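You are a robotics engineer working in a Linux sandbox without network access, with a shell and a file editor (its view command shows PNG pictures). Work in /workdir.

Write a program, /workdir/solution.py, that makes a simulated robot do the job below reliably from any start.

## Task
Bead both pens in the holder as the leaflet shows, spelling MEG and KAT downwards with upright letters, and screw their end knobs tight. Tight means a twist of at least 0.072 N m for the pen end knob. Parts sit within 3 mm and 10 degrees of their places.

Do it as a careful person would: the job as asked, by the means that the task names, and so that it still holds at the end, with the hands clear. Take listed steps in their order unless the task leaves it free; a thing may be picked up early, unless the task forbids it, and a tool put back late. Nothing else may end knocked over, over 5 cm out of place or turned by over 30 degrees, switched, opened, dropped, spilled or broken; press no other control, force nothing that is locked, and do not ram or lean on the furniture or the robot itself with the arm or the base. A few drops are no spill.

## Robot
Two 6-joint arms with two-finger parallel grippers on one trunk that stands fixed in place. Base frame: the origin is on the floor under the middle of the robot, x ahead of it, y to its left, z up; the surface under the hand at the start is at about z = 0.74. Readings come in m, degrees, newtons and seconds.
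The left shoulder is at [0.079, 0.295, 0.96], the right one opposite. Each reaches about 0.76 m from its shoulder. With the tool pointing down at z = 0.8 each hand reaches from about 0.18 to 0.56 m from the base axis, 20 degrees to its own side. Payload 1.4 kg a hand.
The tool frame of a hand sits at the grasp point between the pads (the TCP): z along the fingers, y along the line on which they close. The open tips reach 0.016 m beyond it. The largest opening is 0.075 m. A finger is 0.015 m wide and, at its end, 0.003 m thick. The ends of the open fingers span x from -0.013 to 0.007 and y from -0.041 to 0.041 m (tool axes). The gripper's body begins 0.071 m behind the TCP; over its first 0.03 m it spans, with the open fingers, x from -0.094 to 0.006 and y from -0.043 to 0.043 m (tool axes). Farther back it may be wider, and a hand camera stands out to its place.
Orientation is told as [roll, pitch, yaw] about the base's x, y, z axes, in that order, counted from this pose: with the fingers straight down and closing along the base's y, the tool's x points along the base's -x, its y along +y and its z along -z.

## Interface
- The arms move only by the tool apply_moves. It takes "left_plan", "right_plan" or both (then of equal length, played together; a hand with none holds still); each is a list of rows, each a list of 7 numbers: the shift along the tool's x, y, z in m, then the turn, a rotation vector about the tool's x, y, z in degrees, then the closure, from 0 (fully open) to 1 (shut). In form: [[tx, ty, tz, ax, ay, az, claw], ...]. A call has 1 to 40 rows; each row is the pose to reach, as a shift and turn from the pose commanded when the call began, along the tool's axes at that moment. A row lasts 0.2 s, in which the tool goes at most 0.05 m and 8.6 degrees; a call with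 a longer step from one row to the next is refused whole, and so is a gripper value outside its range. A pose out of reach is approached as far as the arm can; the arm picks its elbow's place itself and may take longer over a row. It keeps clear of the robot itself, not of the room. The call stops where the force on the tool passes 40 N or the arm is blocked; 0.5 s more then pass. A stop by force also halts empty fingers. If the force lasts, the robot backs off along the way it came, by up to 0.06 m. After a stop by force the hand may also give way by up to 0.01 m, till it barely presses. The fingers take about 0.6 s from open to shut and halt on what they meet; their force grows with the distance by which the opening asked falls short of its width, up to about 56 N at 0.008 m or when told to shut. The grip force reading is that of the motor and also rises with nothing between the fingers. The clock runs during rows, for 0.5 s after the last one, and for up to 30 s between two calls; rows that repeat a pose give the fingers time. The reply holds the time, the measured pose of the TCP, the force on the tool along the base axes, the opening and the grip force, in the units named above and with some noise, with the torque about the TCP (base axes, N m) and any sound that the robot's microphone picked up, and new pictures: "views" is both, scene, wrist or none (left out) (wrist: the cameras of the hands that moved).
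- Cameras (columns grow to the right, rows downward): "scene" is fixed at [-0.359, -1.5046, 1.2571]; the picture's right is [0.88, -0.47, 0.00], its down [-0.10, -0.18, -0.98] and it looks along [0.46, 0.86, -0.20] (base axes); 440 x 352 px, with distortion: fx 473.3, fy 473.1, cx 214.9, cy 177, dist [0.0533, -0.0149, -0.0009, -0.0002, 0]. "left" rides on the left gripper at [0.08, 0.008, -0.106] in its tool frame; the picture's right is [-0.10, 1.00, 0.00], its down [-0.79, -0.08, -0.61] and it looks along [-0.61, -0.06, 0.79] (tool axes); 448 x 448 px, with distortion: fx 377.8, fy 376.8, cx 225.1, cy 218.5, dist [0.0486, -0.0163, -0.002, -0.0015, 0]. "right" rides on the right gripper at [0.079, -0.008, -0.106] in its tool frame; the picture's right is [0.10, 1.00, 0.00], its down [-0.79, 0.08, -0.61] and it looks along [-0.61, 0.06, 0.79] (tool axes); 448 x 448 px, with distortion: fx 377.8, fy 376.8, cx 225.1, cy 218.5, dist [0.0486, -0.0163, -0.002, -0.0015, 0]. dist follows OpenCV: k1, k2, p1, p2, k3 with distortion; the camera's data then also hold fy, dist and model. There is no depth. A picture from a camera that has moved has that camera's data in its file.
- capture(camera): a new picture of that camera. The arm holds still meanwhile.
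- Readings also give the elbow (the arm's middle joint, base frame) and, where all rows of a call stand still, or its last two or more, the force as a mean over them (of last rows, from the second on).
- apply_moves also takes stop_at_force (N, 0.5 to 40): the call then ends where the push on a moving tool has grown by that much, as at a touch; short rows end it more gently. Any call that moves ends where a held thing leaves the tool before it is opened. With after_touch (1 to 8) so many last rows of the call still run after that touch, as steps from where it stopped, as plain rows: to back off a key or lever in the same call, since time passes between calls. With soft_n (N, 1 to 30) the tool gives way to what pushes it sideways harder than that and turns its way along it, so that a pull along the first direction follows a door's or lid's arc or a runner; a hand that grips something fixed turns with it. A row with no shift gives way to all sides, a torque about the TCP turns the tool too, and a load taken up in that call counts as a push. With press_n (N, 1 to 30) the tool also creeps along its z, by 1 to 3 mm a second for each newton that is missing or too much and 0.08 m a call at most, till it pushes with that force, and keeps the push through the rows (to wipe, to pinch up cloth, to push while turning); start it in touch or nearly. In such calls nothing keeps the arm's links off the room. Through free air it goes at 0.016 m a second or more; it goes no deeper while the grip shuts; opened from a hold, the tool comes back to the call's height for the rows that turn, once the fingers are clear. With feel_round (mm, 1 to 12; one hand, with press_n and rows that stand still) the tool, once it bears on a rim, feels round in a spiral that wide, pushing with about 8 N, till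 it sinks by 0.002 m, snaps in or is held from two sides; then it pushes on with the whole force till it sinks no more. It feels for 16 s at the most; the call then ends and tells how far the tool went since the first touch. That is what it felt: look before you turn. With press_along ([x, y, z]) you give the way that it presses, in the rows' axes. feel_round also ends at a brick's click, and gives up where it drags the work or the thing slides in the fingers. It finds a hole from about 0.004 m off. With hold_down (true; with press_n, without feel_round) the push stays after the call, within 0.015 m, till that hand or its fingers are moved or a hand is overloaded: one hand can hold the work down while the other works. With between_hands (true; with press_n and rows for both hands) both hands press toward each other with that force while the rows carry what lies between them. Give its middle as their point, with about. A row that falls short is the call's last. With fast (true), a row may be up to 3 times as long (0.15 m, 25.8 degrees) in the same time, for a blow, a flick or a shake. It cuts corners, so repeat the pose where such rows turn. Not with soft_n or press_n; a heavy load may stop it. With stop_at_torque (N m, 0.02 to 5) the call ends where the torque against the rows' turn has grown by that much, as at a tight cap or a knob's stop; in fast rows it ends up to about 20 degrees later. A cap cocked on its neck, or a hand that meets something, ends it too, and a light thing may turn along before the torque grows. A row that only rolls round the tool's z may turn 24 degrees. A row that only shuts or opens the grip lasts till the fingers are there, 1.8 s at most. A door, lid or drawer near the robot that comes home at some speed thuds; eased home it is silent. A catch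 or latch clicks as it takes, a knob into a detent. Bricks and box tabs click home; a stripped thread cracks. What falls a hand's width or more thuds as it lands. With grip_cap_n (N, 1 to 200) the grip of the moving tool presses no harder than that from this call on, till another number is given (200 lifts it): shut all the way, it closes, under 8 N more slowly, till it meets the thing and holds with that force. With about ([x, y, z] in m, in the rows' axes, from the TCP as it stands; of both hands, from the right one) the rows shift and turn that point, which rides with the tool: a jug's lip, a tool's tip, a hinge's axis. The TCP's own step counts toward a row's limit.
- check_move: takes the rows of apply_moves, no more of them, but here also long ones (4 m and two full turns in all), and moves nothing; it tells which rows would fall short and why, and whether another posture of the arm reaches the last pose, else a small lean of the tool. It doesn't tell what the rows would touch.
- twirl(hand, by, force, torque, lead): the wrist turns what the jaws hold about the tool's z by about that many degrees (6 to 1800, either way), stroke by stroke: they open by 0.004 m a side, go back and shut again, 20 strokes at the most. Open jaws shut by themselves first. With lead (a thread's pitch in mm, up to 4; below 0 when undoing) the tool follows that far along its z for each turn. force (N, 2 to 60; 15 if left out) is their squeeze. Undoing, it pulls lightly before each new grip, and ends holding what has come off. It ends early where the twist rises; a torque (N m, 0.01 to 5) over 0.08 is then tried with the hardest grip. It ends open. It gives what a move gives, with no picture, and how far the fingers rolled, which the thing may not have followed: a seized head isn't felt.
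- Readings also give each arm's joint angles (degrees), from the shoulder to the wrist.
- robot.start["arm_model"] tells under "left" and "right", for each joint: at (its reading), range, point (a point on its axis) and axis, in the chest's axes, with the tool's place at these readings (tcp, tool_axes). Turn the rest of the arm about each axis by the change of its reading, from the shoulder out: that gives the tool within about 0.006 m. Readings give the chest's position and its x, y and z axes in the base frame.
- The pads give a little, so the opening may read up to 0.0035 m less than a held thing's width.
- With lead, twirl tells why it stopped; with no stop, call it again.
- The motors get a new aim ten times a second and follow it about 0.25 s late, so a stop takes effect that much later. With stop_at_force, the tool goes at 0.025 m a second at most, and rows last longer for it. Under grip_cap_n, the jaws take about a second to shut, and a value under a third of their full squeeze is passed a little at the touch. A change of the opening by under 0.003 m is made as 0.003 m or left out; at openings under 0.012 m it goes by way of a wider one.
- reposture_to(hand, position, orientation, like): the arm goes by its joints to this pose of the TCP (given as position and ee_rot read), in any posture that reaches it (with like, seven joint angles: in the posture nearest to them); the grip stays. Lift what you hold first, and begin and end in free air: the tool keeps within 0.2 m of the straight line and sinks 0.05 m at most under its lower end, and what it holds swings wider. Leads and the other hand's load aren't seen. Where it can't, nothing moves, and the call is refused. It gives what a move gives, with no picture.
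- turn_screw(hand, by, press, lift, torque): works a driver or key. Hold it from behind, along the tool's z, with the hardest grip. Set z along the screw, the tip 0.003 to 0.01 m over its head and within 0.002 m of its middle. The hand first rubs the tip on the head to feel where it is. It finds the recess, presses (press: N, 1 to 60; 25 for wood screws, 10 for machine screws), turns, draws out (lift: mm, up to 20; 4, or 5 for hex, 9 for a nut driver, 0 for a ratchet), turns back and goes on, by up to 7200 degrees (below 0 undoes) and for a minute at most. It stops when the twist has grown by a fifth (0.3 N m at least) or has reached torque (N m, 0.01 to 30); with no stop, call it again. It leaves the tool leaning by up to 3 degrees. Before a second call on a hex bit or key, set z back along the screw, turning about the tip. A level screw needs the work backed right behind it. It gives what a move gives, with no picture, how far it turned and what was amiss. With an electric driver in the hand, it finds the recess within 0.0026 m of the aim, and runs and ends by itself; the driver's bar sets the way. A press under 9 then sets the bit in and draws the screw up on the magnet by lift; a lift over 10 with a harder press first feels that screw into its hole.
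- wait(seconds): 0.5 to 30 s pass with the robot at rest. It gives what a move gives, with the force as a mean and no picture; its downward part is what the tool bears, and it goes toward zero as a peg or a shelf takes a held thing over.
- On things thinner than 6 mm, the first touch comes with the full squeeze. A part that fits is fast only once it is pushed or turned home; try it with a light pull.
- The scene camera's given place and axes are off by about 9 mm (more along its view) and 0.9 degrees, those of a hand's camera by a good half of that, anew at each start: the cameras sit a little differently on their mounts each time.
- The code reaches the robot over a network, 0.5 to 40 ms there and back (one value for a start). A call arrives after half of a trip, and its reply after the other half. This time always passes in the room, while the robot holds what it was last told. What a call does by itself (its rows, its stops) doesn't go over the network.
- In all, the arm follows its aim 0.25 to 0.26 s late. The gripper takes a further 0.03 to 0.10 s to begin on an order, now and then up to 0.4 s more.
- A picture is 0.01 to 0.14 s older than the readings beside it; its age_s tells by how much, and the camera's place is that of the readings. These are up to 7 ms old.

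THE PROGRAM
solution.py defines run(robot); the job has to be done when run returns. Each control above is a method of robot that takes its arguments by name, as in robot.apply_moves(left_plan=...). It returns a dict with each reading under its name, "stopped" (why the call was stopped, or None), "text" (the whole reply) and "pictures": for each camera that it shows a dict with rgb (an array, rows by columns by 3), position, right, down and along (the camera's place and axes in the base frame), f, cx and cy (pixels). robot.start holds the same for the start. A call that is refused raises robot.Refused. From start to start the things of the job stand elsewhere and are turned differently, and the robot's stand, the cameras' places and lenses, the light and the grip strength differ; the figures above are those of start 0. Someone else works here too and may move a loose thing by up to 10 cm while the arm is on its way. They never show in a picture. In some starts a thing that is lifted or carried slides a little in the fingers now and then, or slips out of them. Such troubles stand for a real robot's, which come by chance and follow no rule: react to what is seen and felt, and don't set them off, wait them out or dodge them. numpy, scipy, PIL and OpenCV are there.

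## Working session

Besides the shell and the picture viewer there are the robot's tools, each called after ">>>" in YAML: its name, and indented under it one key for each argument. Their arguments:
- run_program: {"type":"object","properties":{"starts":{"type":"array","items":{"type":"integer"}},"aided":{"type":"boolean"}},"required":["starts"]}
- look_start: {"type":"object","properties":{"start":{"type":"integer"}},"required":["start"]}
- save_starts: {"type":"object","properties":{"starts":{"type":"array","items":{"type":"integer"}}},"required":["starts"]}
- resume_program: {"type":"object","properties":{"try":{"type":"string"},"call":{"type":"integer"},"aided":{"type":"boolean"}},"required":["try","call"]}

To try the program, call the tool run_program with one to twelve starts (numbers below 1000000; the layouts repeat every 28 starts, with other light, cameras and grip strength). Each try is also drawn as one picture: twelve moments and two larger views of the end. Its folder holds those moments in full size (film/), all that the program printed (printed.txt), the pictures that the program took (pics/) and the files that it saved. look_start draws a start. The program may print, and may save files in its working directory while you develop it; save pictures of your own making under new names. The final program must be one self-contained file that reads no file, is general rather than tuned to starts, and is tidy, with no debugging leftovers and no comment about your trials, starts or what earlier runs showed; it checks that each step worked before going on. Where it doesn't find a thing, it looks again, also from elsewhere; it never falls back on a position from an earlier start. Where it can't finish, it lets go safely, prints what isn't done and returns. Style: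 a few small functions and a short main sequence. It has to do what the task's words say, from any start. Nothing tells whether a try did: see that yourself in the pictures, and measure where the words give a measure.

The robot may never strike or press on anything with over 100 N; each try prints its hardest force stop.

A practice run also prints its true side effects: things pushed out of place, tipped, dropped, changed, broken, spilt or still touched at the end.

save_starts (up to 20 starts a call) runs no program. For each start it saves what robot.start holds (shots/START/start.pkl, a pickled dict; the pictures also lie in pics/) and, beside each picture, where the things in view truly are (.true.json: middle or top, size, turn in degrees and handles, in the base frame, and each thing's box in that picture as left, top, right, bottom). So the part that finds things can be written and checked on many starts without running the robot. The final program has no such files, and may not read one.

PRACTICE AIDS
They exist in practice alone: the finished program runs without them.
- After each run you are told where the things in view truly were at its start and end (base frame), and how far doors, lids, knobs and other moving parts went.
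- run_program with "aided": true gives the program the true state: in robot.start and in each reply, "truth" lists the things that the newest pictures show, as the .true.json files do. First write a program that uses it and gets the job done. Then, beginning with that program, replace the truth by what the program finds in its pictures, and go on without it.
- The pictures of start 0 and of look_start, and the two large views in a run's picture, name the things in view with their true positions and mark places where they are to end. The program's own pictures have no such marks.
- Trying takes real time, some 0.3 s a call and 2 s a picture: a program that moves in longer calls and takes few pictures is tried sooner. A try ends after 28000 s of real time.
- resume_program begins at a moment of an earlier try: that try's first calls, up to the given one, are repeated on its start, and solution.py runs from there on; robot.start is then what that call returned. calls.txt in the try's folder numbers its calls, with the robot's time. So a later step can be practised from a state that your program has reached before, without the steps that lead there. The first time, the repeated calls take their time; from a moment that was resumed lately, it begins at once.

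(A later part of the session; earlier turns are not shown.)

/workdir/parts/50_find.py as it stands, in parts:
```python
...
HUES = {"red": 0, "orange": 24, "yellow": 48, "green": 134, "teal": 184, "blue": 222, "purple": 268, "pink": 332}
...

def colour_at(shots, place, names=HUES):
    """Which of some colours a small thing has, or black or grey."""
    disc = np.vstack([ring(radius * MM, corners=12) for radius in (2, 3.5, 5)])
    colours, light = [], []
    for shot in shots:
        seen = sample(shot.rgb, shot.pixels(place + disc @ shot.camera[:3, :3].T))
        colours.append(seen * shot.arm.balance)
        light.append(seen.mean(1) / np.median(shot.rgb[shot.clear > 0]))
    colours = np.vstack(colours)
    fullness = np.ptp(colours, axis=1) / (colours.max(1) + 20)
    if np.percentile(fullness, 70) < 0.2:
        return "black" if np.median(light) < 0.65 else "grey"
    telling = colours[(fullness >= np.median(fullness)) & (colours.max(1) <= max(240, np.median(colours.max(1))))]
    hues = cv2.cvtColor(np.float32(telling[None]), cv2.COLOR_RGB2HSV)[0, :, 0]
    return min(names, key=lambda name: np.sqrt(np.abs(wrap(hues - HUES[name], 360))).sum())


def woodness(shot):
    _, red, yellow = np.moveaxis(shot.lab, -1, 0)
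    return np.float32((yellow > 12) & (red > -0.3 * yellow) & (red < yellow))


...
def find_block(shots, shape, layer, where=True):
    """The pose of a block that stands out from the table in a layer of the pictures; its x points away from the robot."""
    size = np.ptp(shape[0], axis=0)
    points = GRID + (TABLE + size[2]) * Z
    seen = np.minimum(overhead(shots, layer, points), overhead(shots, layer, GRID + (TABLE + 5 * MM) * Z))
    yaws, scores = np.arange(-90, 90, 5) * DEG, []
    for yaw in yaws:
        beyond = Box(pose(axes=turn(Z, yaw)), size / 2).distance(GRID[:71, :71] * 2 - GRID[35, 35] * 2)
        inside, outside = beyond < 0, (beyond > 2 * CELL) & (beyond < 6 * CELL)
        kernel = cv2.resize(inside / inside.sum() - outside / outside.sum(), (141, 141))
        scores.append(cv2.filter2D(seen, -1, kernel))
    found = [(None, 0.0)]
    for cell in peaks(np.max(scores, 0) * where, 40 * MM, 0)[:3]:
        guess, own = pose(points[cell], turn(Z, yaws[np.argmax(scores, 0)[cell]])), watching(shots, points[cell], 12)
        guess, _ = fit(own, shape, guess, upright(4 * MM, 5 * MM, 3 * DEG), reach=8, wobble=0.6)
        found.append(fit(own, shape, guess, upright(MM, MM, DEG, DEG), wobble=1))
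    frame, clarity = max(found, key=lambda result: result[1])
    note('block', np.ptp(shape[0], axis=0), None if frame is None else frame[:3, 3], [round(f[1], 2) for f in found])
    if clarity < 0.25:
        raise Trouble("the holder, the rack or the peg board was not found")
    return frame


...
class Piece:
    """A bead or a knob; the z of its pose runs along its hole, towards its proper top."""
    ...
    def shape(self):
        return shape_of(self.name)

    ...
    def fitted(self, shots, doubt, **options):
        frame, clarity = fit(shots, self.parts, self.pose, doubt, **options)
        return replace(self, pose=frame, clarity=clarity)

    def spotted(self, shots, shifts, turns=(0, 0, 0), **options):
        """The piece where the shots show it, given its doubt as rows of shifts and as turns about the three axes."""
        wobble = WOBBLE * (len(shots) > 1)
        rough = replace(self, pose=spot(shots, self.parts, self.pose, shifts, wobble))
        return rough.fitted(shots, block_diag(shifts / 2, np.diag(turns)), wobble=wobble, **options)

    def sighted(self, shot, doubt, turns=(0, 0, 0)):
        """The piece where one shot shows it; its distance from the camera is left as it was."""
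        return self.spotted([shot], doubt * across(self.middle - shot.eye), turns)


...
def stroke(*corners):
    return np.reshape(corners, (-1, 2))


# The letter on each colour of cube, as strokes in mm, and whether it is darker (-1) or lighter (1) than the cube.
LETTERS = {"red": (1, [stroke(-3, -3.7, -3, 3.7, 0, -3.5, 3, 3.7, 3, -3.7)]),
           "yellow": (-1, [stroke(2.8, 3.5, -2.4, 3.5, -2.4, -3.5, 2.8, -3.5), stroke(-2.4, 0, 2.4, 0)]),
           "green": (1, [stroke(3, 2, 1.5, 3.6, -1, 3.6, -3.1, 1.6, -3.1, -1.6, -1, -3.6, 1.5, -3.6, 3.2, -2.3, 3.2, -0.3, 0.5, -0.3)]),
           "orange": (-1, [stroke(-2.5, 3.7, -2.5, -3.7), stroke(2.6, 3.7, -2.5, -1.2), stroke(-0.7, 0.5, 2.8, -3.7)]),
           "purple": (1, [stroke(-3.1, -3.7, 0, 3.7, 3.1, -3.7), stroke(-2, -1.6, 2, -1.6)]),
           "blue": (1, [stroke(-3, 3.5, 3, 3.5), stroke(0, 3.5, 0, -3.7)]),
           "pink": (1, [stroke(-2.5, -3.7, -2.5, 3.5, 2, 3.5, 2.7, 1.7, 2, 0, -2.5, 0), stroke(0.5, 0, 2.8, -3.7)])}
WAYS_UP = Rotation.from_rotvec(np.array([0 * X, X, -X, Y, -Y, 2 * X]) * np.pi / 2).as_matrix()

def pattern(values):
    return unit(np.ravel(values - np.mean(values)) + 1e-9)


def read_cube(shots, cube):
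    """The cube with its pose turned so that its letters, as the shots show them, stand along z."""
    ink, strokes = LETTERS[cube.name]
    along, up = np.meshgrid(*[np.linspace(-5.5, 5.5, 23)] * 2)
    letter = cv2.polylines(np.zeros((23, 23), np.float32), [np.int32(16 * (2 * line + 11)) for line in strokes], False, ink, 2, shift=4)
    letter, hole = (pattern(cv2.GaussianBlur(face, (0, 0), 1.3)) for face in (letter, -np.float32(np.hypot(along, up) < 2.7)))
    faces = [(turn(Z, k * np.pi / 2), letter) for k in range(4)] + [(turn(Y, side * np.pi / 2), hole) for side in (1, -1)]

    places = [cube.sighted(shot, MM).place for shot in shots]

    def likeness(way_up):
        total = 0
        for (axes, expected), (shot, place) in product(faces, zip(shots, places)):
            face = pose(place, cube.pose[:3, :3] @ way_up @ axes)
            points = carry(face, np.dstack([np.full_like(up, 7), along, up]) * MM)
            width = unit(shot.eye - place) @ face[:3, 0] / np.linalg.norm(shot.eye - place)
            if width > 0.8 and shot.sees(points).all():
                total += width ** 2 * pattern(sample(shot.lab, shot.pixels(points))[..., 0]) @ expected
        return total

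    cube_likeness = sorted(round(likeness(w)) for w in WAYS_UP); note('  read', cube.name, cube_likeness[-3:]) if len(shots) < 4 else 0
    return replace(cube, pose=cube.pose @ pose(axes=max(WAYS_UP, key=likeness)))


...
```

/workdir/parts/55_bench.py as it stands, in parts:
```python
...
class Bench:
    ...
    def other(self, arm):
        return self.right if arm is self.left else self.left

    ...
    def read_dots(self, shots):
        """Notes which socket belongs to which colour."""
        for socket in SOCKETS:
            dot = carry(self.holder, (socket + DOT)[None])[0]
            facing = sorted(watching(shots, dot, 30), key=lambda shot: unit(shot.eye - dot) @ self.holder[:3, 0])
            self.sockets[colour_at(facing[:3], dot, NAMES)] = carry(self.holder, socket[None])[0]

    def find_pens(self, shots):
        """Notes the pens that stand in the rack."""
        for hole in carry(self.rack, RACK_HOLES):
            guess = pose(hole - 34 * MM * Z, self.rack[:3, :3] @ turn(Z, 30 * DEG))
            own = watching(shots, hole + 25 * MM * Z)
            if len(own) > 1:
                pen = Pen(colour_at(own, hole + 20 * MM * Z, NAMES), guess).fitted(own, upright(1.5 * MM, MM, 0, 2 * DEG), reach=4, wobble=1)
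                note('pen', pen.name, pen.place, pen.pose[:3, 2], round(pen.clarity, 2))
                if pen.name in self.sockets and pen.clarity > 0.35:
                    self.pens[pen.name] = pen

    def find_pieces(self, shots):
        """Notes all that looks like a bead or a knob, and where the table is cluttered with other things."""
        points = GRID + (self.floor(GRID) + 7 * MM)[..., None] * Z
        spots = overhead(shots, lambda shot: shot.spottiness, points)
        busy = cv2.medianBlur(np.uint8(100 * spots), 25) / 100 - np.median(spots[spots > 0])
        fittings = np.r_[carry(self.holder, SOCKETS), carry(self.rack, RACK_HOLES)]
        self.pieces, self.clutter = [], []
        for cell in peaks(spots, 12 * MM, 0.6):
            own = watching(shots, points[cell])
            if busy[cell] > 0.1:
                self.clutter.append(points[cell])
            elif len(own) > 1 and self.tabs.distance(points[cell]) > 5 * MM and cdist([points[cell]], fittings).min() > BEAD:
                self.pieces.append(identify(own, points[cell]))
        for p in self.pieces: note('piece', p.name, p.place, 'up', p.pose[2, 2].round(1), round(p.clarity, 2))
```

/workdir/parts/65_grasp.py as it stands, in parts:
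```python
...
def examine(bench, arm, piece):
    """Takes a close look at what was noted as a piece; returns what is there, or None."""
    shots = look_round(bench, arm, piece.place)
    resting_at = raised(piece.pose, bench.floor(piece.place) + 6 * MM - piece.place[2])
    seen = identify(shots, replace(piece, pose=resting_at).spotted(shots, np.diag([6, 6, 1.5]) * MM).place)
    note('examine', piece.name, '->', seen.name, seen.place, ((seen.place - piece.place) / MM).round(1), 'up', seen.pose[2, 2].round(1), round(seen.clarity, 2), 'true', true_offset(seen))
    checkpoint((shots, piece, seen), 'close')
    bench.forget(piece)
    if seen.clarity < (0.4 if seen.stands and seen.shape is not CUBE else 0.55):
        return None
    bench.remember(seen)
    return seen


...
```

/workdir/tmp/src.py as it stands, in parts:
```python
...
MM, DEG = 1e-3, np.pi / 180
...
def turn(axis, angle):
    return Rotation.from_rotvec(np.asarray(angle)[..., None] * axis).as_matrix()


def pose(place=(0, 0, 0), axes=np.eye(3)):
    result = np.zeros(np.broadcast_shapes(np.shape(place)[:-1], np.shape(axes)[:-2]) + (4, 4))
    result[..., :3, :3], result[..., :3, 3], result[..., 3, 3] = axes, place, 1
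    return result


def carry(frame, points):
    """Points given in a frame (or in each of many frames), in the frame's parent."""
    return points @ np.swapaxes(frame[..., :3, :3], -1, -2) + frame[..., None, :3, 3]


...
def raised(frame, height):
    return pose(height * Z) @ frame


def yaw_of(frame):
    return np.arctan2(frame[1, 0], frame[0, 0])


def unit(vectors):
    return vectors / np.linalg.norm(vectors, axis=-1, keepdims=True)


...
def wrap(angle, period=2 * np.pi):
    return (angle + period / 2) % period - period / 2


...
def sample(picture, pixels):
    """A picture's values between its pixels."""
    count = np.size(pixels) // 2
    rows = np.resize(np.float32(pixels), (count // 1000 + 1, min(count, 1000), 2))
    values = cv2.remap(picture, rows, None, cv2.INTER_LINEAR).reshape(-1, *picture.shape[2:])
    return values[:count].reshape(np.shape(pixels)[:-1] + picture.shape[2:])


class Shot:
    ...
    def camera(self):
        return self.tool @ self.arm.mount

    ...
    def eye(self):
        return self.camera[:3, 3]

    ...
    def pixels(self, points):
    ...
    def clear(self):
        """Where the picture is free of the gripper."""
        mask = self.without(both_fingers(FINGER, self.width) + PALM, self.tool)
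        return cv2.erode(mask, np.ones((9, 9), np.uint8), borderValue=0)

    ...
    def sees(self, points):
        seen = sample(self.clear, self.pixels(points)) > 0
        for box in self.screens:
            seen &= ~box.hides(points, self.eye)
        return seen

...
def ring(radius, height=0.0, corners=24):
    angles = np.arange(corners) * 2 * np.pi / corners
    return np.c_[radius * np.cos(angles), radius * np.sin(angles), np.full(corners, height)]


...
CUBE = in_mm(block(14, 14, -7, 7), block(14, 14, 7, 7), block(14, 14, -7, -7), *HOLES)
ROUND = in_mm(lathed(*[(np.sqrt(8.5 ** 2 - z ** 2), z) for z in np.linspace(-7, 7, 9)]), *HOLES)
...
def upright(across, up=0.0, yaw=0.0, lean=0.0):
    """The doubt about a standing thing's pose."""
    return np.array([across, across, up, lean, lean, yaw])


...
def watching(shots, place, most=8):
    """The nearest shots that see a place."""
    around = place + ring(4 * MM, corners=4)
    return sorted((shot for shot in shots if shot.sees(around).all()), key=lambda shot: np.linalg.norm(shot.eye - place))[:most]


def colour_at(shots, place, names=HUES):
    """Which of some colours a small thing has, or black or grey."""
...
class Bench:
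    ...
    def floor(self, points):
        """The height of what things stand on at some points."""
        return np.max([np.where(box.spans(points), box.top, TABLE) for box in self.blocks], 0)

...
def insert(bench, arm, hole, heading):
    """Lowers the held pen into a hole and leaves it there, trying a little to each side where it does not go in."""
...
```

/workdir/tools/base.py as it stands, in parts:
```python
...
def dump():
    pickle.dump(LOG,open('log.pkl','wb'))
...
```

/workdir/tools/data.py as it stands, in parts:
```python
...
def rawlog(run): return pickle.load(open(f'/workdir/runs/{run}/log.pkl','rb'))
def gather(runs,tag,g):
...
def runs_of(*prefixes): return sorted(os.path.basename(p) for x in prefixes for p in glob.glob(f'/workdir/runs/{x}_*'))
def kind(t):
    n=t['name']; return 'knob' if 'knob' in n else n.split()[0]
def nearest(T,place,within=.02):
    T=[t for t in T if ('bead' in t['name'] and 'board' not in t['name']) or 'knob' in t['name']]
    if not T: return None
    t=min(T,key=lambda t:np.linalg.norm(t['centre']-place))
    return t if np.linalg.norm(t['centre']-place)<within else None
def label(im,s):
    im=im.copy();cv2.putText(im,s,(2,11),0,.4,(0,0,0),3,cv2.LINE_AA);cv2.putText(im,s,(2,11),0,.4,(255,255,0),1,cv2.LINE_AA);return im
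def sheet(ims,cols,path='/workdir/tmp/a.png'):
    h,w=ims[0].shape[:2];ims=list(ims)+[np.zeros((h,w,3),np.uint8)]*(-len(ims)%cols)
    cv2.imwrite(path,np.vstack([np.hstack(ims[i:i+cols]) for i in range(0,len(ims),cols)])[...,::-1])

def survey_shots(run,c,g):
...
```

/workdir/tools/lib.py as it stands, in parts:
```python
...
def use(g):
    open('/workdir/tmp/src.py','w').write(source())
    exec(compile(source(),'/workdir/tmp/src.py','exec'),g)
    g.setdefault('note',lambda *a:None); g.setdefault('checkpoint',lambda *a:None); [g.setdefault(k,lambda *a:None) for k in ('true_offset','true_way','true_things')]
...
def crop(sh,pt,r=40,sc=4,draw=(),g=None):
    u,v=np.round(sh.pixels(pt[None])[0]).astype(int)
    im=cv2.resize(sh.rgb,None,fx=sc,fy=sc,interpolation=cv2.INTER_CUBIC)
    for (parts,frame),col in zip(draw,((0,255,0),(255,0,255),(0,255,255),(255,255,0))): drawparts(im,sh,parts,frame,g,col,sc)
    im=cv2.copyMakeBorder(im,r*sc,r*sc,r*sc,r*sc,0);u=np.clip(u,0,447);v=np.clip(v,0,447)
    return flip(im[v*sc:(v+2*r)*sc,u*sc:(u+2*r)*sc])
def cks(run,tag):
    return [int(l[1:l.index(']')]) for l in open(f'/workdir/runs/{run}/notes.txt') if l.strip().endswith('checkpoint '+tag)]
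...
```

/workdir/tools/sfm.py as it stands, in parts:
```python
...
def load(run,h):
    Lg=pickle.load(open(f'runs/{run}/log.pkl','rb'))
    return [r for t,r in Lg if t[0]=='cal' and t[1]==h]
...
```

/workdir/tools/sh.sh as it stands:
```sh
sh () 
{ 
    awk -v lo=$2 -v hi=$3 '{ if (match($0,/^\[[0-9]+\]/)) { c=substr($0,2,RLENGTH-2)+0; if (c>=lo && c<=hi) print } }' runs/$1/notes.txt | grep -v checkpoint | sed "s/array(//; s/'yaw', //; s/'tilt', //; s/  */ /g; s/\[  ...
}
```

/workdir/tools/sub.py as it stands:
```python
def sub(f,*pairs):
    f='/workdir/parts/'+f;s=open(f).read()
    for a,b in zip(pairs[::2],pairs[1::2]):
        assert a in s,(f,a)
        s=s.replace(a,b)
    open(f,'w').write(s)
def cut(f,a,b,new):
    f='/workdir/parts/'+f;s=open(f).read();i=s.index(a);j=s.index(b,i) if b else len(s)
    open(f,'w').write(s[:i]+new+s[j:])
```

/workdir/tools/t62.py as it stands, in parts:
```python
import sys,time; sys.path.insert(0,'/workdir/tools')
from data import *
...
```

```bash
cd /workdir; source tools/sh.sh; sh 024_start41 0 64 | cut -c1-150; sh 024_start33 0 64 | grep piece | cut -c1-100; python3 - <<'EOF'
import sys; sys.path.insert(0,'tools')
from data import *
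for run in ('024_start41','024_start33'):
    L=rawlog(run);T=list({(t['name'],tuple(np.round(t['centre'],2))):t for n,k,r in L[:65] for t in r.get('truth',[])}.values())
    print([(t['name'][:8],t['centre']) for t in T if 'bead' in t['name'] or 'knob' in t['name'] or 'rack' in t['name']])
EOF
```

```text
[64] finger strength 1.4
[64] finger strength 1.51
[64] calibration 1991 3147 0.139 play 0.64
[64] left [-0.2283 0.2848 -0.9038 2.193 2.3471 -0.6106] [0. 0.0161 0.0025 0.0143 0.014 0.0001] [78.9815 7.0727 -115.2292]
[64] right [0.1769 0.0406 0.1112 2.8424 1.8736 -0.2337] [0. 0.0234 0.0023 0.0183 0.0174 -0.0002] [87.9658 -9.0305 -110.1393]
[64] block [0.05 0.15 0.046] [0.4952 0.0584 0.7899] [0.0, np.float64(1.71), np.float64(0.66), np.float64(0.93)]
[64] block [0.06 0.13 0.04] [0.454 0.2549 0.7814] [0.0, np.float64(1.32), np.float64(0.95), np.float64(0.38)]
[64] block [0.152 0.152 0.006] [0.5102 -0.1407 0.7505] [0.0, np.float64(1.61), np.float64(0.63), np.float64(0.77)]
[64] pen pink [0.4878 0.2653 0.7463] [-0.0118 -0.0031 0.9999] 1.16
[64] pen teal [0.4207 0.2445 0.7461] [-0.0115 0.0351 0.9993] 1.3
[64] piece white [0.4247 0.0751 0.7482] up 1.0 1.89
[64] piece red [0.4204 0.1489 0.7456] up 1.0 1.72
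[64] piece purple [0.3247 -0.0281 0.7475] up 1.0 1.79
[64] piece teal [0.4895 -0.1219 0.7542] up 1.0 1.5
[64] piece green [0.5423 -0.2469 0.7448] up 1.0 1.66
[64] piece blue [0.6547 -0.1294 0.7458] up 1.0 1.69
[64] piece black [0.4006 -0.0628 0.7468] up 1.0 1.38
[64] piece red [0.5586 -0.1604 0.7502] up 1.0 1.05
[64] piece knob [0.4968 -0.4787 0.7473] up 1.0 1.01
[64] piece black [0.4396 -0.2024 0.7505] up 0.0 1.14
[64] piece yellow [0.6246 -0.3637 0.7496] up 1.0 1.12
[64] piece knob [0.264 -0.1773 0.743 ] up 1.0 1.29
[64] piece orange [0.4786 -0.2117 0.7492] up 0.0 1.15
[64] piece black [0.3458 -0.2083 0.7412] up 1.0 0.97
[64] piece black [0.607 0.1506 0.7474] up 1.0 0.89
[64] piece black [0.3234 -0.1061 0.7429] up 1.0 0.84
[64] piece orange [0.6261 -0.4073 0.7468] up 0.0 0.57
[64] piece black [0.4186 -0.3251 0.748 ] up 1.0 0.46
[64] piece black [0.4192 -0.3676 0.7475] up 1.0 0.76
[64] piece black [0.6246 -0.3217 0.7506] up 1.0 0.65
[64] STEP the teal pen into the holder
[64] grasp left teal 0.3 h/t/r/twist/lean [-43. 50. 0. 1. 48.]
[64] grasp right teal 0.1 h/t/r/twist/lean [77. 45. 0. 1. 47.]
[64] piece red [0.4392 0.0426 0.7458] up 1.0 1.8
[64] piece orange [0.3109 -0.2295 0.7463] up 1.0 1.74
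[64] piece purple [0.3441 0.1336 0.7461] up 1.0 1.8
[64] piece teal [0.4638 -0.1403 0.7544] up 1.0 1.61
[64] piece pink [0.5372 -0.1726 0.7497] up 0.0 1.06
[64] piece white [0.2552 -0.0143 0.747 ] up 1.0 1.55
[64] piece yellow [0.621 -0.1425 0.7477] up 0.0 1.45
[64] piece blue [0.61 -0.2442 0.7448] up 0.0 0.97
[64] piece black [0.5957 -0.21 0.7447] up 1.0 1.23
[64] piece black [0.6155 -0.0072 0.7455] up 1.0 1.5
[64] piece knob [0.4204 -0.219 0.7537] up 1.0 1.0
[64] piece black [0.439 0.1323 0.7455] up 1.0 1.18
[64] piece white [0.5875 -0.2857 0.7471] up 1.0 1.5
[64] piece knob [0.5004 -0.4864 0.7453] up 0.0 1.48
[64] piece knob [0.4119 -0.1037 0.7508] up 0.0 1.14
[64] piece orange [0.6321 -0.4195 0.7473] up 0.0 1.05
[64] piece black [0.861 -0.465 0.7476] up 1.0 0.92
[64] piece orange [0.8118 -0.4512 0.7481] up 0.0 1.08
[64] piece knob [0.6337 -0.3729 0.7496] up 1.0 1.04
[('white ro', [0.434, 0.068, 0.747]), ('green le', [0.547, -0.254, 0.747]), ('yellow l', [0.272, -0.181, 0.747]), ('red lett', [0.43, 0.142, 0.747]), ('white ro', [0.362, -0.212, 0.747]), ('black ro', [0.409, -0.069, 0.747]), ('blue let', [0.661, -0.139, 0.747]), ('purple l', [0.333, -0.033, 0.747]), ('orange l', [0.487, -0.217, 0.755]), ('black ro', [0.617, 0.141, 0.747]), ('pen end ', [0.34, -0.111, 0.748]), ('pen end ', [0.459, -0.206, 0.756]), ('pen rack', [0.464, 0.247, 0.76]), ('teal rou', [0.496, -0.129, 0.755]), ('bead peg', [0.516, -0.148, 0.746]), ('pink let', [0.573, -0.167, 0.755])]
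[('white ro', [0.253, -0.013, 0.747]), ('green le', [0.603, -0.206, 0.747]), ('yellow l', [0.62, -0.139, 0.747]), ('red lett', [0.436, 0.045, 0.747]), ('white ro', [0.586, -0.282, 0.747]), ('black ro', [0.435, 0.135, 0.747]), ('blue let', [0.615, -0.242, 0.747]), ('purple l', [0.341, 0.135, 0.747]), ('orange l', [0.31, -0.227, 0.747]), ('black ro', [0.612, -0.004, 0.747]), ('pen end ', [0.421, -0.103, 0.756]), ('pen end ', [0.43, -0.217, 0.756]), ('pen rack', [0.41, 0.219, 0.76]), ('teal rou', [0.462, -0.138, 0.755]), ('bead peg', [0.483, -0.156, 0.746]), ('pink let', [0.541, -0.17, 0.755])]
```

```bash
cd /workdir; cat > tools/t63.py <<'EOF'
import sys,time; sys.path.insert(0,'/workdir/tools')
from data import *
use(globals())
ims=[]
for run,pts in (('024_start41',[(.264,-.1773),(.3234,-.1061),(.3458,-.2083),(.5586,-.1604),(.4396,-.2024)]),('024_start33',[(.5957,-.21),(.4119,-.1037),(.5372,-.1726)])):
    c=cks(run,'survey')[0];b,shots=survey_shots(run,c,globals())
    for xy in pts:
        p=np.r_[xy,0.];p[2]=b.floor(p)+.007;own=watching(shots,p)
        print(run,xy,len(own),colour_at(own,p))
        row=[label(crop(s,p,30,2,[(ROUND[:1],pose(p))],globals()),s.arm.name[0]+str(shots.index(s)%15)) for s in own]
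        ims+=row+[np.zeros_like(row[0])]*(8-len(row))
sheet(ims,8)
EOF
python3 tools/t63.py
```

```text
024_start41 (0.264, -0.1773) 5 yellow
024_start41 (0.3234, -0.1061) 8 black
024_start41 (0.3458, -0.2083) 8 black
024_start41 (0.5586, -0.1604) 8 pink
024_start41 (0.4396, -0.2024) 8 black
024_start33 (0.5957, -0.21) 8 black
024_start33 (0.4119, -0.1037) 8 grey
024_start33 (0.5372, -0.1726) 8 pink
```

View /workdir/tmp/a.png

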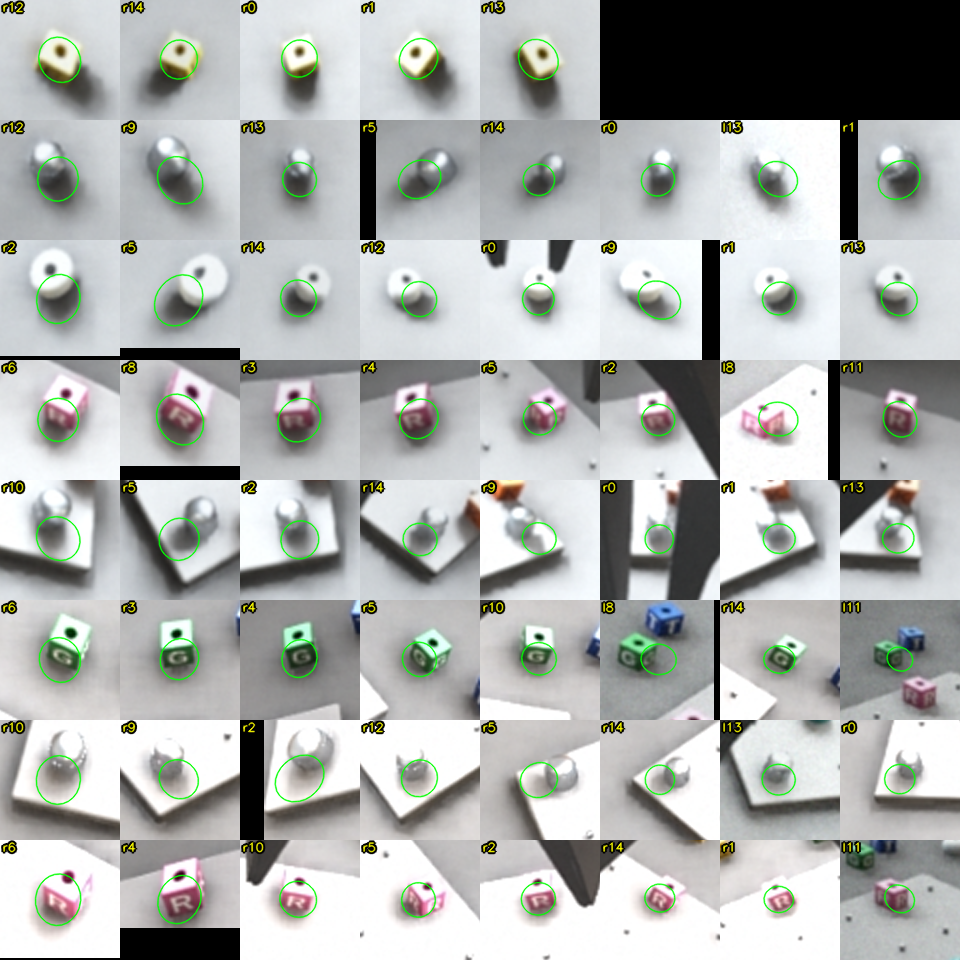

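```bash
cd /workdir; cat > tools/ed.py <<'EOF'
from sub import *
cut('50_find.py',"def colour_at(","def woodness(",'''def colours_at(shots, place):
    """Samples of a small thing's colours, how full each is, and how light the thing is beside the rest of the picture."""
    disc = np.vstack([ring(radius * MM, corners=12) for radius in (2, 3.5, 5)])
    seen = [sample(shot.rgb, shot.pixels(place + disc @ shot.camera[:3, :3].T)) for shot in shots]
    colours = np.vstack([own * shot.arm.balance for own, shot in zip(seen, shots)])
    light = np.median([own.mean(1) / np.median(shot.rgb[shot.clear > 0]) for own, shot in zip(seen, shots)])
    return colours, np.ptp(colours, axis=1) / (colours.max(1) + 20), light


def hue_gaps(shots, place, names):
    """By how many degrees the hue of a small thing lies off each of some named ones."""
    colours, fullness, _ = colours_at(shots, place)
    telling = colours[np.argsort(fullness * np.where(colours.max(1) > 240, 0.5, 1))[-len(colours) // 3:]]
    hues = cv2.cvtColor(np.float32(telling[None]), cv2.COLOR_RGB2HSV)[0, :, 0]
    return {name: np.median(np.abs(wrap(hues - HUES[name], 360))) for name in names}


def hue_at(shots, place, names):
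    gaps = hue_gaps(shots, place, names)
    return min(gaps, key=gaps.get)


''')
cut('50_find.py',"def read_cube(",None,'''def faces_of(name):
    """A cube's six faces, as their axes and the patterns that they should show."""
    ink, strokes = LETTERS[name]
    lines = [np.int32(16 * (2 * line + 11)) for line in strokes]
    letter = cv2.polylines(np.zeros(FACE.shape[:2], np.float32), lines, False, ink, 2, shift=4)
    hole = -np.float32(np.linalg.norm(FACE[..., 1:], axis=-1) < 2.7 * MM)
    letter, hole = (pattern(cv2.GaussianBlur(face, (0, 0), 1.3)) for face in (letter, hole))
    return [(turn(Z, k * np.pi / 2), letter) for k in range(4)] + [(turn(Y, side * np.pi / 2), hole) for side in (1, -1)]


def read_cube(shots, cube):
    """The cube, named by its colour and its letter, with its pose turned so that the letters stand along z."""
    places, gaps = [cube.sighted(shot, MM).place for shot in shots], hue_gaps(shots, cube.place, LETTERS)

    def likeness(reading):
        total = -0.15 * gaps[reading.name]
        for (axes, expected), (shot, place) in product(faces_of(reading.name), zip(shots, places)):
            face = pose(place, reading.pose[:3, :3] @ axes)
            points, width = carry(face, FACE), unit(shot.eye - place) @ face[:3, 0] / np.linalg.norm(shot.eye - place)
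            if width > 0.8 and shot.sees(points).all():
                total += width ** 2 * pattern(sample(shot.lab, shot.pixels(points))[..., 0]) @ expected
        return total

    readings = [replace(cube, name=name, pose=frame) for name in sorted(gaps, key=gaps.get)[:2] for frame in cube.pose @ pose(axes=WAYS_UP)]
    note('  read', [(r.name, round(gaps[r.name]), r.pose[2, 2].round(), round(likeness(r))) for r in sorted(readings, key=likeness)[::-1][:3]]) if len(shots) < 4 else 0
    return max(readings, key=likeness)


def clearest(shots, place, doubt, *choices):
    """Of some kinds of piece, each with ways in which it may be turned, the one that shows most clearly near a place."""
    pieces = [Piece(name, pose(place, axes)).spotted(shots[:5], np.diag([doubt, doubt, 1.2 * MM]), 15 * DEG * Z, most=30)
              for name, ways in choices for axes in ways]
    best = max(pieces, key=lambda piece: piece.clarity + 0.05 * piece.stands)
    return best.fitted(shots, upright(MM, 0.7 * MM, 4 * DEG), reach=1.5)


def identify(shots, place):
    """The piece that lies about at a place."""
    standing, lying = [np.eye(3)], list(turn(Z, np.arange(8) * np.pi / 4) @ turn(Y, np.pi / 2))
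    cubes = ("red", turn(Z, np.array([0, 30, 60]) * DEG))
    place = clearest(shots, place, 5 * MM, cubes, ("white", standing), ("knob", standing)).place
    _, fullness, light = colours_at(shots, place)
    if np.percentile(fullness, 70) > 0.2:
        choices = [("teal", standing)] * (hue_at(shots, place, HUES) == "teal") or [cubes]
    elif light < 0.62:
        choices = [cubes, ("black", standing + lying[:4])]
    else:
        choices = [cubes, ("white", standing + lying[:4]), ("knob", standing + lying)]
    piece = clearest(shots, place, 1.5 * MM, *choices)
    return read_cube(shots, piece) if piece.shape is CUBE else piece


''')
sub('50_find.py',"WAYS_UP = ","FACE = np.dstack([np.full((23, 23), 7), *np.meshgrid(*[np.linspace(-5.5, 5.5, 23)] * 2)]) * MM\nWAYS_UP = ")
sub('55_bench.py',"colour_at(facing","hue_at(facing","colour_at(own, hole","hue_at(own, hole",
 '''                self.pieces.append(identify(own, points[cell]))
''','''                piece = identify(own, points[cell])
                if all(np.linalg.norm(piece.place - other.place) > 10 * MM for other in self.pieces):
                    self.pieces.append(piece)
''')
sub('68_fetch.py',"colour_at(shots","hue_at(shots")
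sub('50_find.py',"if clarity < 0.25:","if clarity < 0.58:")
sub('65_grasp.py',"    seen = identify(shots, replace(piece, pose=resting_at).spotted(shots, np.diag([6, 6, 1.5]) * MM).place)","    seen = identify(shots, piece.place * [1, 1, 0] + (bench.floor(piece.place) + 6 * MM) * Z)",
 "    resting_at = raised(piece.pose, bench.floor(piece.place) + 6 * MM - piece.place[2])\n","")
EOF
cd tools && python3 ed.py && cd .. && cat > tools/t56.py <<'EOF'
import sys,time; sys.path.insert(0,'/workdir/tools')
from data import *
use(globals())
N=[]
def note(*a): N.append(a)
D=gather(runs_of(*sys.argv[1:]),'close',globals())
done=set();ims=[]
for run,c,(shots,piece,seen),T in D:
    if isinstance(piece,Pen): continue
    t=nearest(T,piece.place,.025)
    k=kind(t) if t else None
    key=(run,k,tuple(np.round(t['centre'] if t else piece.place,2)))
    if key in done: continue
    done.add(key);t0=time.time();N.clear()
    z=.746 if t is None else t['centre'][2]-.001
    q=identify(shots,np.r_[piece.place[:2],z])
    ok='' if t is None else 'OK ' if q.name==k and q.stands==(t['tilt']<20) else 'BAD'
    print(ok,run[-2:],c,k,'noted',piece.name,'->',q.name,round(q.clarity,2),'up',q.pose[2,2].round(1),((t['centre']-q.place)/MM).round() if t else '',round(wrap(t['yaw']*DEG-yaw_of(q.pose),np.pi/2)/DEG) if t and q.shape is CUBE else '',str([a[1] for a in N]).replace('np.float64',''),round(time.time()-t0,1))
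EOF
(python3 tools/t56.py 024 > tmp/o3 2>&1; python3 tools/t62.py 024_start28 024_start29 024_start33  > tmp/o1 2>&1 )& python3 tools/t62.py 024_start34 024_start35 024_start36 024_start40 024_start41  > tmp/o2 2>&1; wait; grep -v "^OK.*\[\] " tmp/o3 | cut -c1-190; grep "^OK.*\[\] " tmp/o3 | awk '{printf "%s:%s ",$4,$9}'; echo; cat tmp/o1 tmp/o2 | sed 's/np.float64//g; s/array//g; s/  */ /g; s/(\[.*teal.\] //' | cut -c1-320
```

```text
 28 128 None noted white -> yellow 0.17 up 1.0   [[('yellow', 21, (1.0), -6), ('orange', 20, (0.0), -8), ('orange', 20, (1.0), -8)]] 1.5
 28 141 None noted white -> orange 0.16 up 0.0   [[('orange', 6, (0.0), 3), ('orange', 6, (0.0), 1), ('yellow', 18, (0.0), 1)]] 1.2
 28 147 None noted white -> orange 0.14 up 0.0   [[('orange', 4, (0.0), 9), ('orange', 4, (0.0), 5), ('orange', 4, (-1.0), 3)]] 1.1
 28 179 None noted knob -> knob 0.46 up 0.0   [] 1.5
OK  28 313 green noted green -> green 0.83 up 1.0 [-8. -4.  2.] 0 [[('green', 12, (1.0), 82), ('green', 12, (-1.0), 70), ('green', 12, (0.0), 21)]] 1.0
OK  28 338 green noted green -> green 0.84 up 1.0 [-8.  2.  4.] 0 [[('green', 5, (1.0), 84), ('green', 5, (-1.0), 77), ('blue', 84, (-1.0), 43)]] 1.4
OK  28 375 blue noted blue -> blue 0.81 up 1.0 [-8. -4.  2.] 2 [[('blue', 2, (1.0), 76), ('blue', 2, (-1.0), 47), ('purple', 44, (-1.0), 39)]] 1.0
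OK  28 400 blue noted blue -> blue 0.83 up 1.0 [-9.  3.  4.] 0 [[('blue', 3, (1.0), 92), ('blue', 3, (-1.0), 68), ('purple', 43, (-1.0), 63)]] 1.4
OK  28 449 yellow noted yellow -> yellow 0.87 up 1.0 [-8. -0.  3.] 0 [[('yellow', 2, (1.0), 78), ('yellow', 2, (-1.0), 62), ('orange', 22, (1.0), 60)]] 1.2
OK  28 491 purple noted purple -> purple 0.87 up 1.0 [-9.  1.  4.] 0 [[('purple', 5, (1.0), 92), ('purple', 5, (-1.0), 61), ('blue', 41, (-1.0), 54)]] 1.2
OK  28 539 red noted red -> red 0.87 up 1.0 [-10.   1.   4.] -1 [[('red', 1, (1.0), 87), ('red', 1, (-1.0), 73), ('orange', 24, (1.0), -1)]] 1.4
OK  28 585 orange noted orange -> orange 0.86 up 1.0 [-8.  1.  3.] -1 [[('orange', 3, (1.0), 88), ('orange', 3, (0.0), 51), ('orange', 3, (-1.0), 51)]] 1.4
 28 623 None noted white -> knob 0.41 up 0.0   [] 1.4
 28 956 None noted white -> knob 0.49 up 0.0   [] 1.4
BAD 33 281 white noted white -> blue 0.01 up 0.0 [ 13. -15.   1.] 28 [[('blue', 8, (0.0), 20), ('blue', 8, (0.0), 9), ('purple', 54, (0.0), 4)]] 1.8
OK  35 184 green noted green -> green 0.88 up 1.0 [-4.  6.  2.] 1 [[('green', 6, (1.0), 89), ('green', 6, (-1.0), 79), ('green', 6, (0.0), 24)]] 1.3
OK  35 214 blue noted blue -> blue 0.88 up 1.0 [-6.  7.  2.] 0 [[('blue', 3, (1.0), 94), ('blue', 3, (-1.0), 66), ('purple', 43, (-1.0), 58)]] 1.2
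OK  36 206 green noted green -> green 0.84 up 1.0 [ 4. -1.  5.] -1 [[('green', 2, (1.0), 85), ('green', 2, (-1.0), 76), ('blue', 87, (-1.0), 36)]] 1.2
OK  36 242 blue noted blue -> blue 0.85 up 1.0 [ 3. -7.  2.] 0 [[('blue', 2, (1.0), 79), ('blue', 2, (-1.0), 53), ('purple', 44, (-1.0), 45)]] 1.1
OK  36 303 yellow noted yellow -> yellow 0.85 up 1.0 [ 5. -2.  4.] -1 [[('yellow', 2, (1.0), 75), ('yellow', 2, (-1.0), 60), ('orange', 25, (1.0), 56)]] 1.3
OK  36 337 purple noted purple -> purple 0.56 up 1.0 [ 7. -7.  1.] 1 [[('purple', 3, (1.0), 26), ('purple', 3, (-1.0), 21), ('blue', 44, (-1.0), 13)]] 0.8
OK  36 489 purple noted purple -> purple 0.84 up 1.0 [ 6. -6.  5.] 0 [[('purple', 2, (1.0), 85), ('purple', 2, (-1.0), 69), ('blue', 45, (-1.0), 62)]] 1.2
OK  36 539 red noted red -> red 0.85 up 1.0 [ 4. -2.  3.] 0 [[('red', 1, (1.0), 84), ('red', 1, (-1.0), 69), ('red', 1, (0.0), -4)]] 1.2
OK  36 570 orange noted orange -> orange 0.85 up 1.0 [ 3. -5.  3.] 0 [[('orange', 5, (1.0), 71), ('orange', 5, (-1.0), 41), ('orange', 5, (0.0), 41)]] 1.1
 36 626 None noted white -> knob 0.47 up 0.0   [] 1.5
 36 739 None noted knob -> knob 0.43 up 0.0   [] 1.5
 40 187 None noted white -> knob 0.48 up 0.0   [] 1.6
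 40 326 None noted knob -> yellow 0.17 up 0.0   [[('yellow', 18, (0.0), 5), ('orange', 6, (0.0), 3), ('yellow', 18, (0.0), -1)]] 1.3
white:0.78 black:0.6 black:0.76 knob:0.64 knob:0.71 white:0.87 white:0.78 black:0.74 black:0.63 white:0.91 black:0.5 white:0.86 black:0.34 white:0.79 black:0.59 white:0.69 knob:0.58 black:0.72 knob:0.63 white:0.72 white:0.57 black:0.59 knob:0.55 knob:0.62 black:0.78 
024_start28 [37
 real [0.54 0.55 0.6 0.68] missed [] 
 FP knob[ 0.55 -0.43]0:0.59 yellow[ 0.5 -0.31]0:0.19 orange[ 0.62 -0.47]0:0.32 yellow[ 0.51 -0.3 ]0:0.44 orange[ 0.8 -0.47]0:0.34 orange[ 0.69 -0.36]1:0.29 orange[0.8 0.33]1:0.16
024_start29 [34
 BAD knob 90 as knob 1.0 0.44
 real [0.37 0.44 0.71 0.72] missed [] 
 FP white[ 0.5 -0.48]0:0.47 yellow[ 0.63 -0.37]-1:0.31 orange[ 0.63 -0.41]0:0.29 blue[ 0.63 -0.33]0:0.27
024_start33 [35
 BAD knob 0 as knob 0.0 0.52
 real [0.52 0.54 0.55 0.69] missed [] 
 FP knob[ 0.5 -0.48]0:0.53 orange[ 0.63 -0.42]0:0.33 black[ 0.63 -0.33]0:0.29 knob[ 0.64 -0.37]0:0.45
024_start34 [30
 real [0.51 0.57 0.75 0.76] missed [] 
 FP 
024_start35 [31
 real [0.51 0.52 0.76 0.77] missed [] 
 FP red[ 0.84 -0.43]0:0.33
024_start36 [34
 real [0.39 0.54 0.72 0.73] missed [] 
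 FP knob[ 0.49 -0.48]0:0.49 yellow[ 0.63 -0.37]1:0.33 orange[ 0.55 -0.52]0:0.29 orange[ 0.63 -0.41]0:0.27
024_start40 [33
 BAD knob 0 as white 0.0 0.49
 real [0.46 0.49 0.57 0.73] missed [] 
 FP knob[ 0.5 -0.47]0:0.59 yellow[ 0.64 -0.37]1:0.32 orange[ 0.64 -0.41]0:0.25
024_start41 [36
 real [0.54 0.59 0.65 0.67] missed [('pen end knob', [0.34, -0.111, 0.748]), ('pen end knob', [0.459, -0.206, 0.756])] 
 FP knob[ 0.44 -0.2 ]0:0.46 yellow[ 0.63 -0.36]0:0.29 knob[ 0.49 -0.47]0:0.37 black[ 0.32 -0.11]0:0.45 orange[ 0.63 -0.41]-1:0.26 black[ 0.41 -0.33]0:0.35 black[ 0.42 -0.37]0:0.33 orange[0.51 0.25]-1:0.41
```

```bash
cd /workdir; sed -i 's/place = clearest(shots, place, 5 \* MM/place = clearest(shots, place, 6 * MM/' parts/50_find.py; cat > tools/t64.py <<'EOF'
import sys,time; sys.path.insert(0,'/workdir/tools')
from data import *
use(globals())
import os
if not os.path.exists('tmp/faces.pkl') or len(sys.argv)>1:
    D=gather(runs_of(*sys.argv[1:]),'close',globals());F={}
    fine=np.dstack([np.full((45,45),7),*np.meshgrid(*[np.linspace(-5.5,5.5,45)]*2)])*MM
    for run,c,(shots,piece,seen),T in D:
        if isinstance(piece,Pen): continue
        t=nearest(T,piece.place,.025)
        if t is None or 'letter' not in t['name'] or t['tilt']>20: continue
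        q=identify(shots,np.r_[piece.place[:2],t['centre'][2]-.001])
        if q.pose[2,2]<.9 or q.clarity<.7: continue
        for s in shots:
            pl=q.sighted(s,MM).place
            for k in range(4):
                face=pose(pl,q.pose[:3,:3]@turn(Z,k*np.pi/2))
                if unit(s.eye-pl)@face[:3,0]>.55: F.setdefault(kind(t),[]).append(sample(s.lab,s.pixels(carry(face,fine)))[...,0])
    pickle.dump(F,open('tmp/faces.pkl','wb'))
F=pickle.load(open('tmp/faces.pkl','rb'));ims=[];ims2=[]
def show(a): 
    a=(a-a.min())/np.ptp(a)*255;return np.dstack([cv2.resize(np.uint8(a[::-1]),(180,180),interpolation=cv2.INTER_CUBIC)]*3)
for n,f in F.items():
    m=np.mean([pattern(x).reshape(45,45) for x in f],0);e=faces_of(n)[0][1].reshape(23,23)
    im=show(m)
    for line in LETTERS[n][1]: cv2.polylines(im,[np.int32((line*[1,-1]+5.625)*16*16)],False,(255,0,0),1,cv2.LINE_AA,4)
    ims.append(im);ims2.append(show(e));print(n,len(f),(pattern(m[::2,::2])@e.ravel()).round(2),(pattern(m[::-2,::-2])@e.ravel()).round(2),(pattern(m[::-1,::-1])@pattern(m)).round(2))
sheet(ims+ims2,len(ims))
EOF
python3 tools/t64.py 024
```

```text
green 12 0.89 0.73 0.52
blue 12 0.93 0.52 0.47
yellow 6 0.71 0.46 0.06
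purple 6 0.92 0.45 0.4
red 6 0.92 0.68 0.58
orange 7 0.78 0.31 -0.07
```

View /workdir/tmp/a.png

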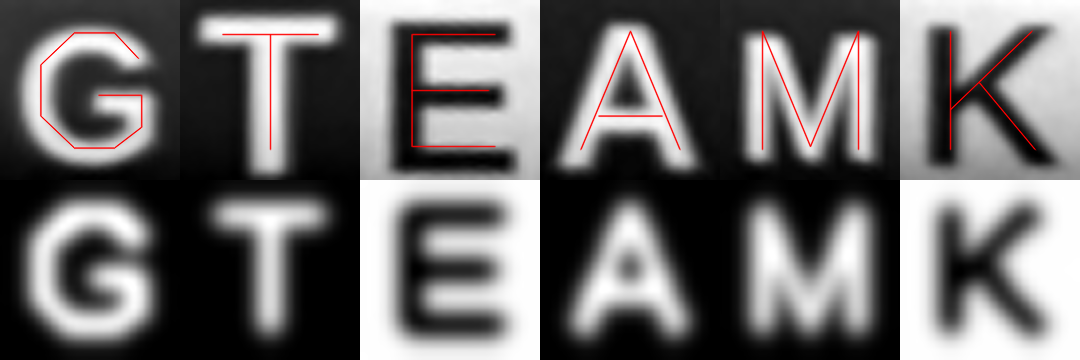

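```bash
cd /workdir; cat > tools/ed.py <<'EOF'
from sub import *
cut('50_find.py','LETTERS = {','FACE = ','''LETTERS = {"red": (1, [stroke(-3.3, -4, -3.3, 3, -2.7, 3, 0, -3.9, 2.7, 3, 3.3, 3, 3.3, -4)]),
           "yellow": (-1, [stroke(3.2, 3.6, -2.9, 3.6, -2.9, -4.4, 3.4, -4.4), stroke(-2.9, -0.4, 2.7, -0.4)]),
           "green": (1, [stroke(3.2, 2.1, 1.7, 3.2, -0.8, 3.3, -2.8, 2.2, -3.5, -0.3, -2.9, -2.7, -0.9, -4, 1.5, -4, 3.5, -2.9, 3.5, -0.8, 1.1, -0.8)]),
           "orange": (-1, [stroke(-3.1, 3.4, -3.1, -4.3), stroke(2.7, 3.4, -2.6, -1.1), stroke(-0.8, 0.1, 3.3, -4.3)]),
           "purple": (1, [stroke(-3.6, -4.4, -0.2, 3.4, 0.2, 3.4, 3.6, -4.4), stroke(-2.4, -2.1, 2.4, -2.1)]),
           "blue": (1, [stroke(-3.7, 3.7, 3.7, 3.7), stroke(0, 3.7, 0, -4.7)]),
           "pink": (1, [stroke(-3, -4.3, -3, 3.4, 1.8, 3.4, 3, 1.4, 1.8, -0.7, -3, -0.7), stroke(0.8, -0.7, 3.2, -4.3)])}
''')
sub('50_find.py','GaussianBlur(face, (0, 0), 1.3)','GaussianBlur(face, (0, 0), 1)')
EOF
cd tools && python3 ed.py && cd .. && python3 tools/t64.py; python3 tools/t56.py 024 | grep "^OK.*\[\[" | sed 's/.*\[\[//' | cut -c1-100 | head -20
```

```text
green 12 0.95 0.56 0.52
blue 12 0.96 0.5 0.47
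yellow 6 0.94 0.1 0.06
purple 6 0.96 0.41 0.4
red 6 0.95 0.57 0.58
orange 7 0.9 0.12 -0.07
('green', 12, (1.0), 81), ('green', 12, (-1.0), 60), ('green', 12, (0.0), 25)]] 1.2
('green', 5, (1.0), 90), ('green', 5, (-1.0), 67), ('blue', 86, (-1.0), 42)]] 1.8
('blue', 2, (1.0), 77), ('blue', 2, (-1.0), 46), ('purple', 44, (-1.0), 37)]] 1.2
('blue', 3, (1.0), 95), ('blue', 3, (-1.0), 67), ('purple', 43, (-1.0), 61)]] 1.8
('yellow', 2, (1.0), 96), ('orange', 22, (1.0), 62), ('orange', 22, (-1.0), 37)]] 1.6
('purple', 5, (1.0), 96), ('purple', 5, (-1.0), 58), ('blue', 41, (-1.0), 53)]] 1.6
('red', 1, (1.0), 88), ('red', 1, (-1.0), 66), ('orange', 24, (-1.0), 0)]] 1.5
('orange', 3, (1.0), 98), ('orange', 3, (0.0), 43), ('orange', 3, (0.0), 41)]] 1.6
('green', 6, (1.0), 95), ('green', 6, (-1.0), 67), ('green', 6, (0.0), 28)]] 1.7
('blue', 3, (1.0), 97), ('blue', 3, (-1.0), 64), ('purple', 43, (-1.0), 55)]] 1.6
('green', 2, (1.0), 90), ('green', 2, (-1.0), 65), ('blue', 87, (-1.0), 35)]] 1.5
('blue', 2, (1.0), 81), ('blue', 2, (-1.0), 52), ('purple', 44, (-1.0), 43)]] 1.4
('yellow', 2, (1.0), 92), ('orange', 25, (1.0), 59), ('yellow', 2, (-1.0), 35)]] 1.6
('purple', 2, (1.0), 25), ('purple', 2, (-1.0), 20), ('blue', 44, (-1.0), 12)]] 1.0
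('purple', 2, (1.0), 86), ('purple', 2, (-1.0), 67), ('blue', 45, (-1.0), 61)]] 1.6
('red', 1, (1.0), 84), ('red', 1, (-1.0), 62), ('red', 1, (0.0), -4)]] 1.4
('orange', 5, (1.0), 79), ('orange', 5, (0.0), 34), ('orange', 5, (0.0), 34)]] 1.4
```

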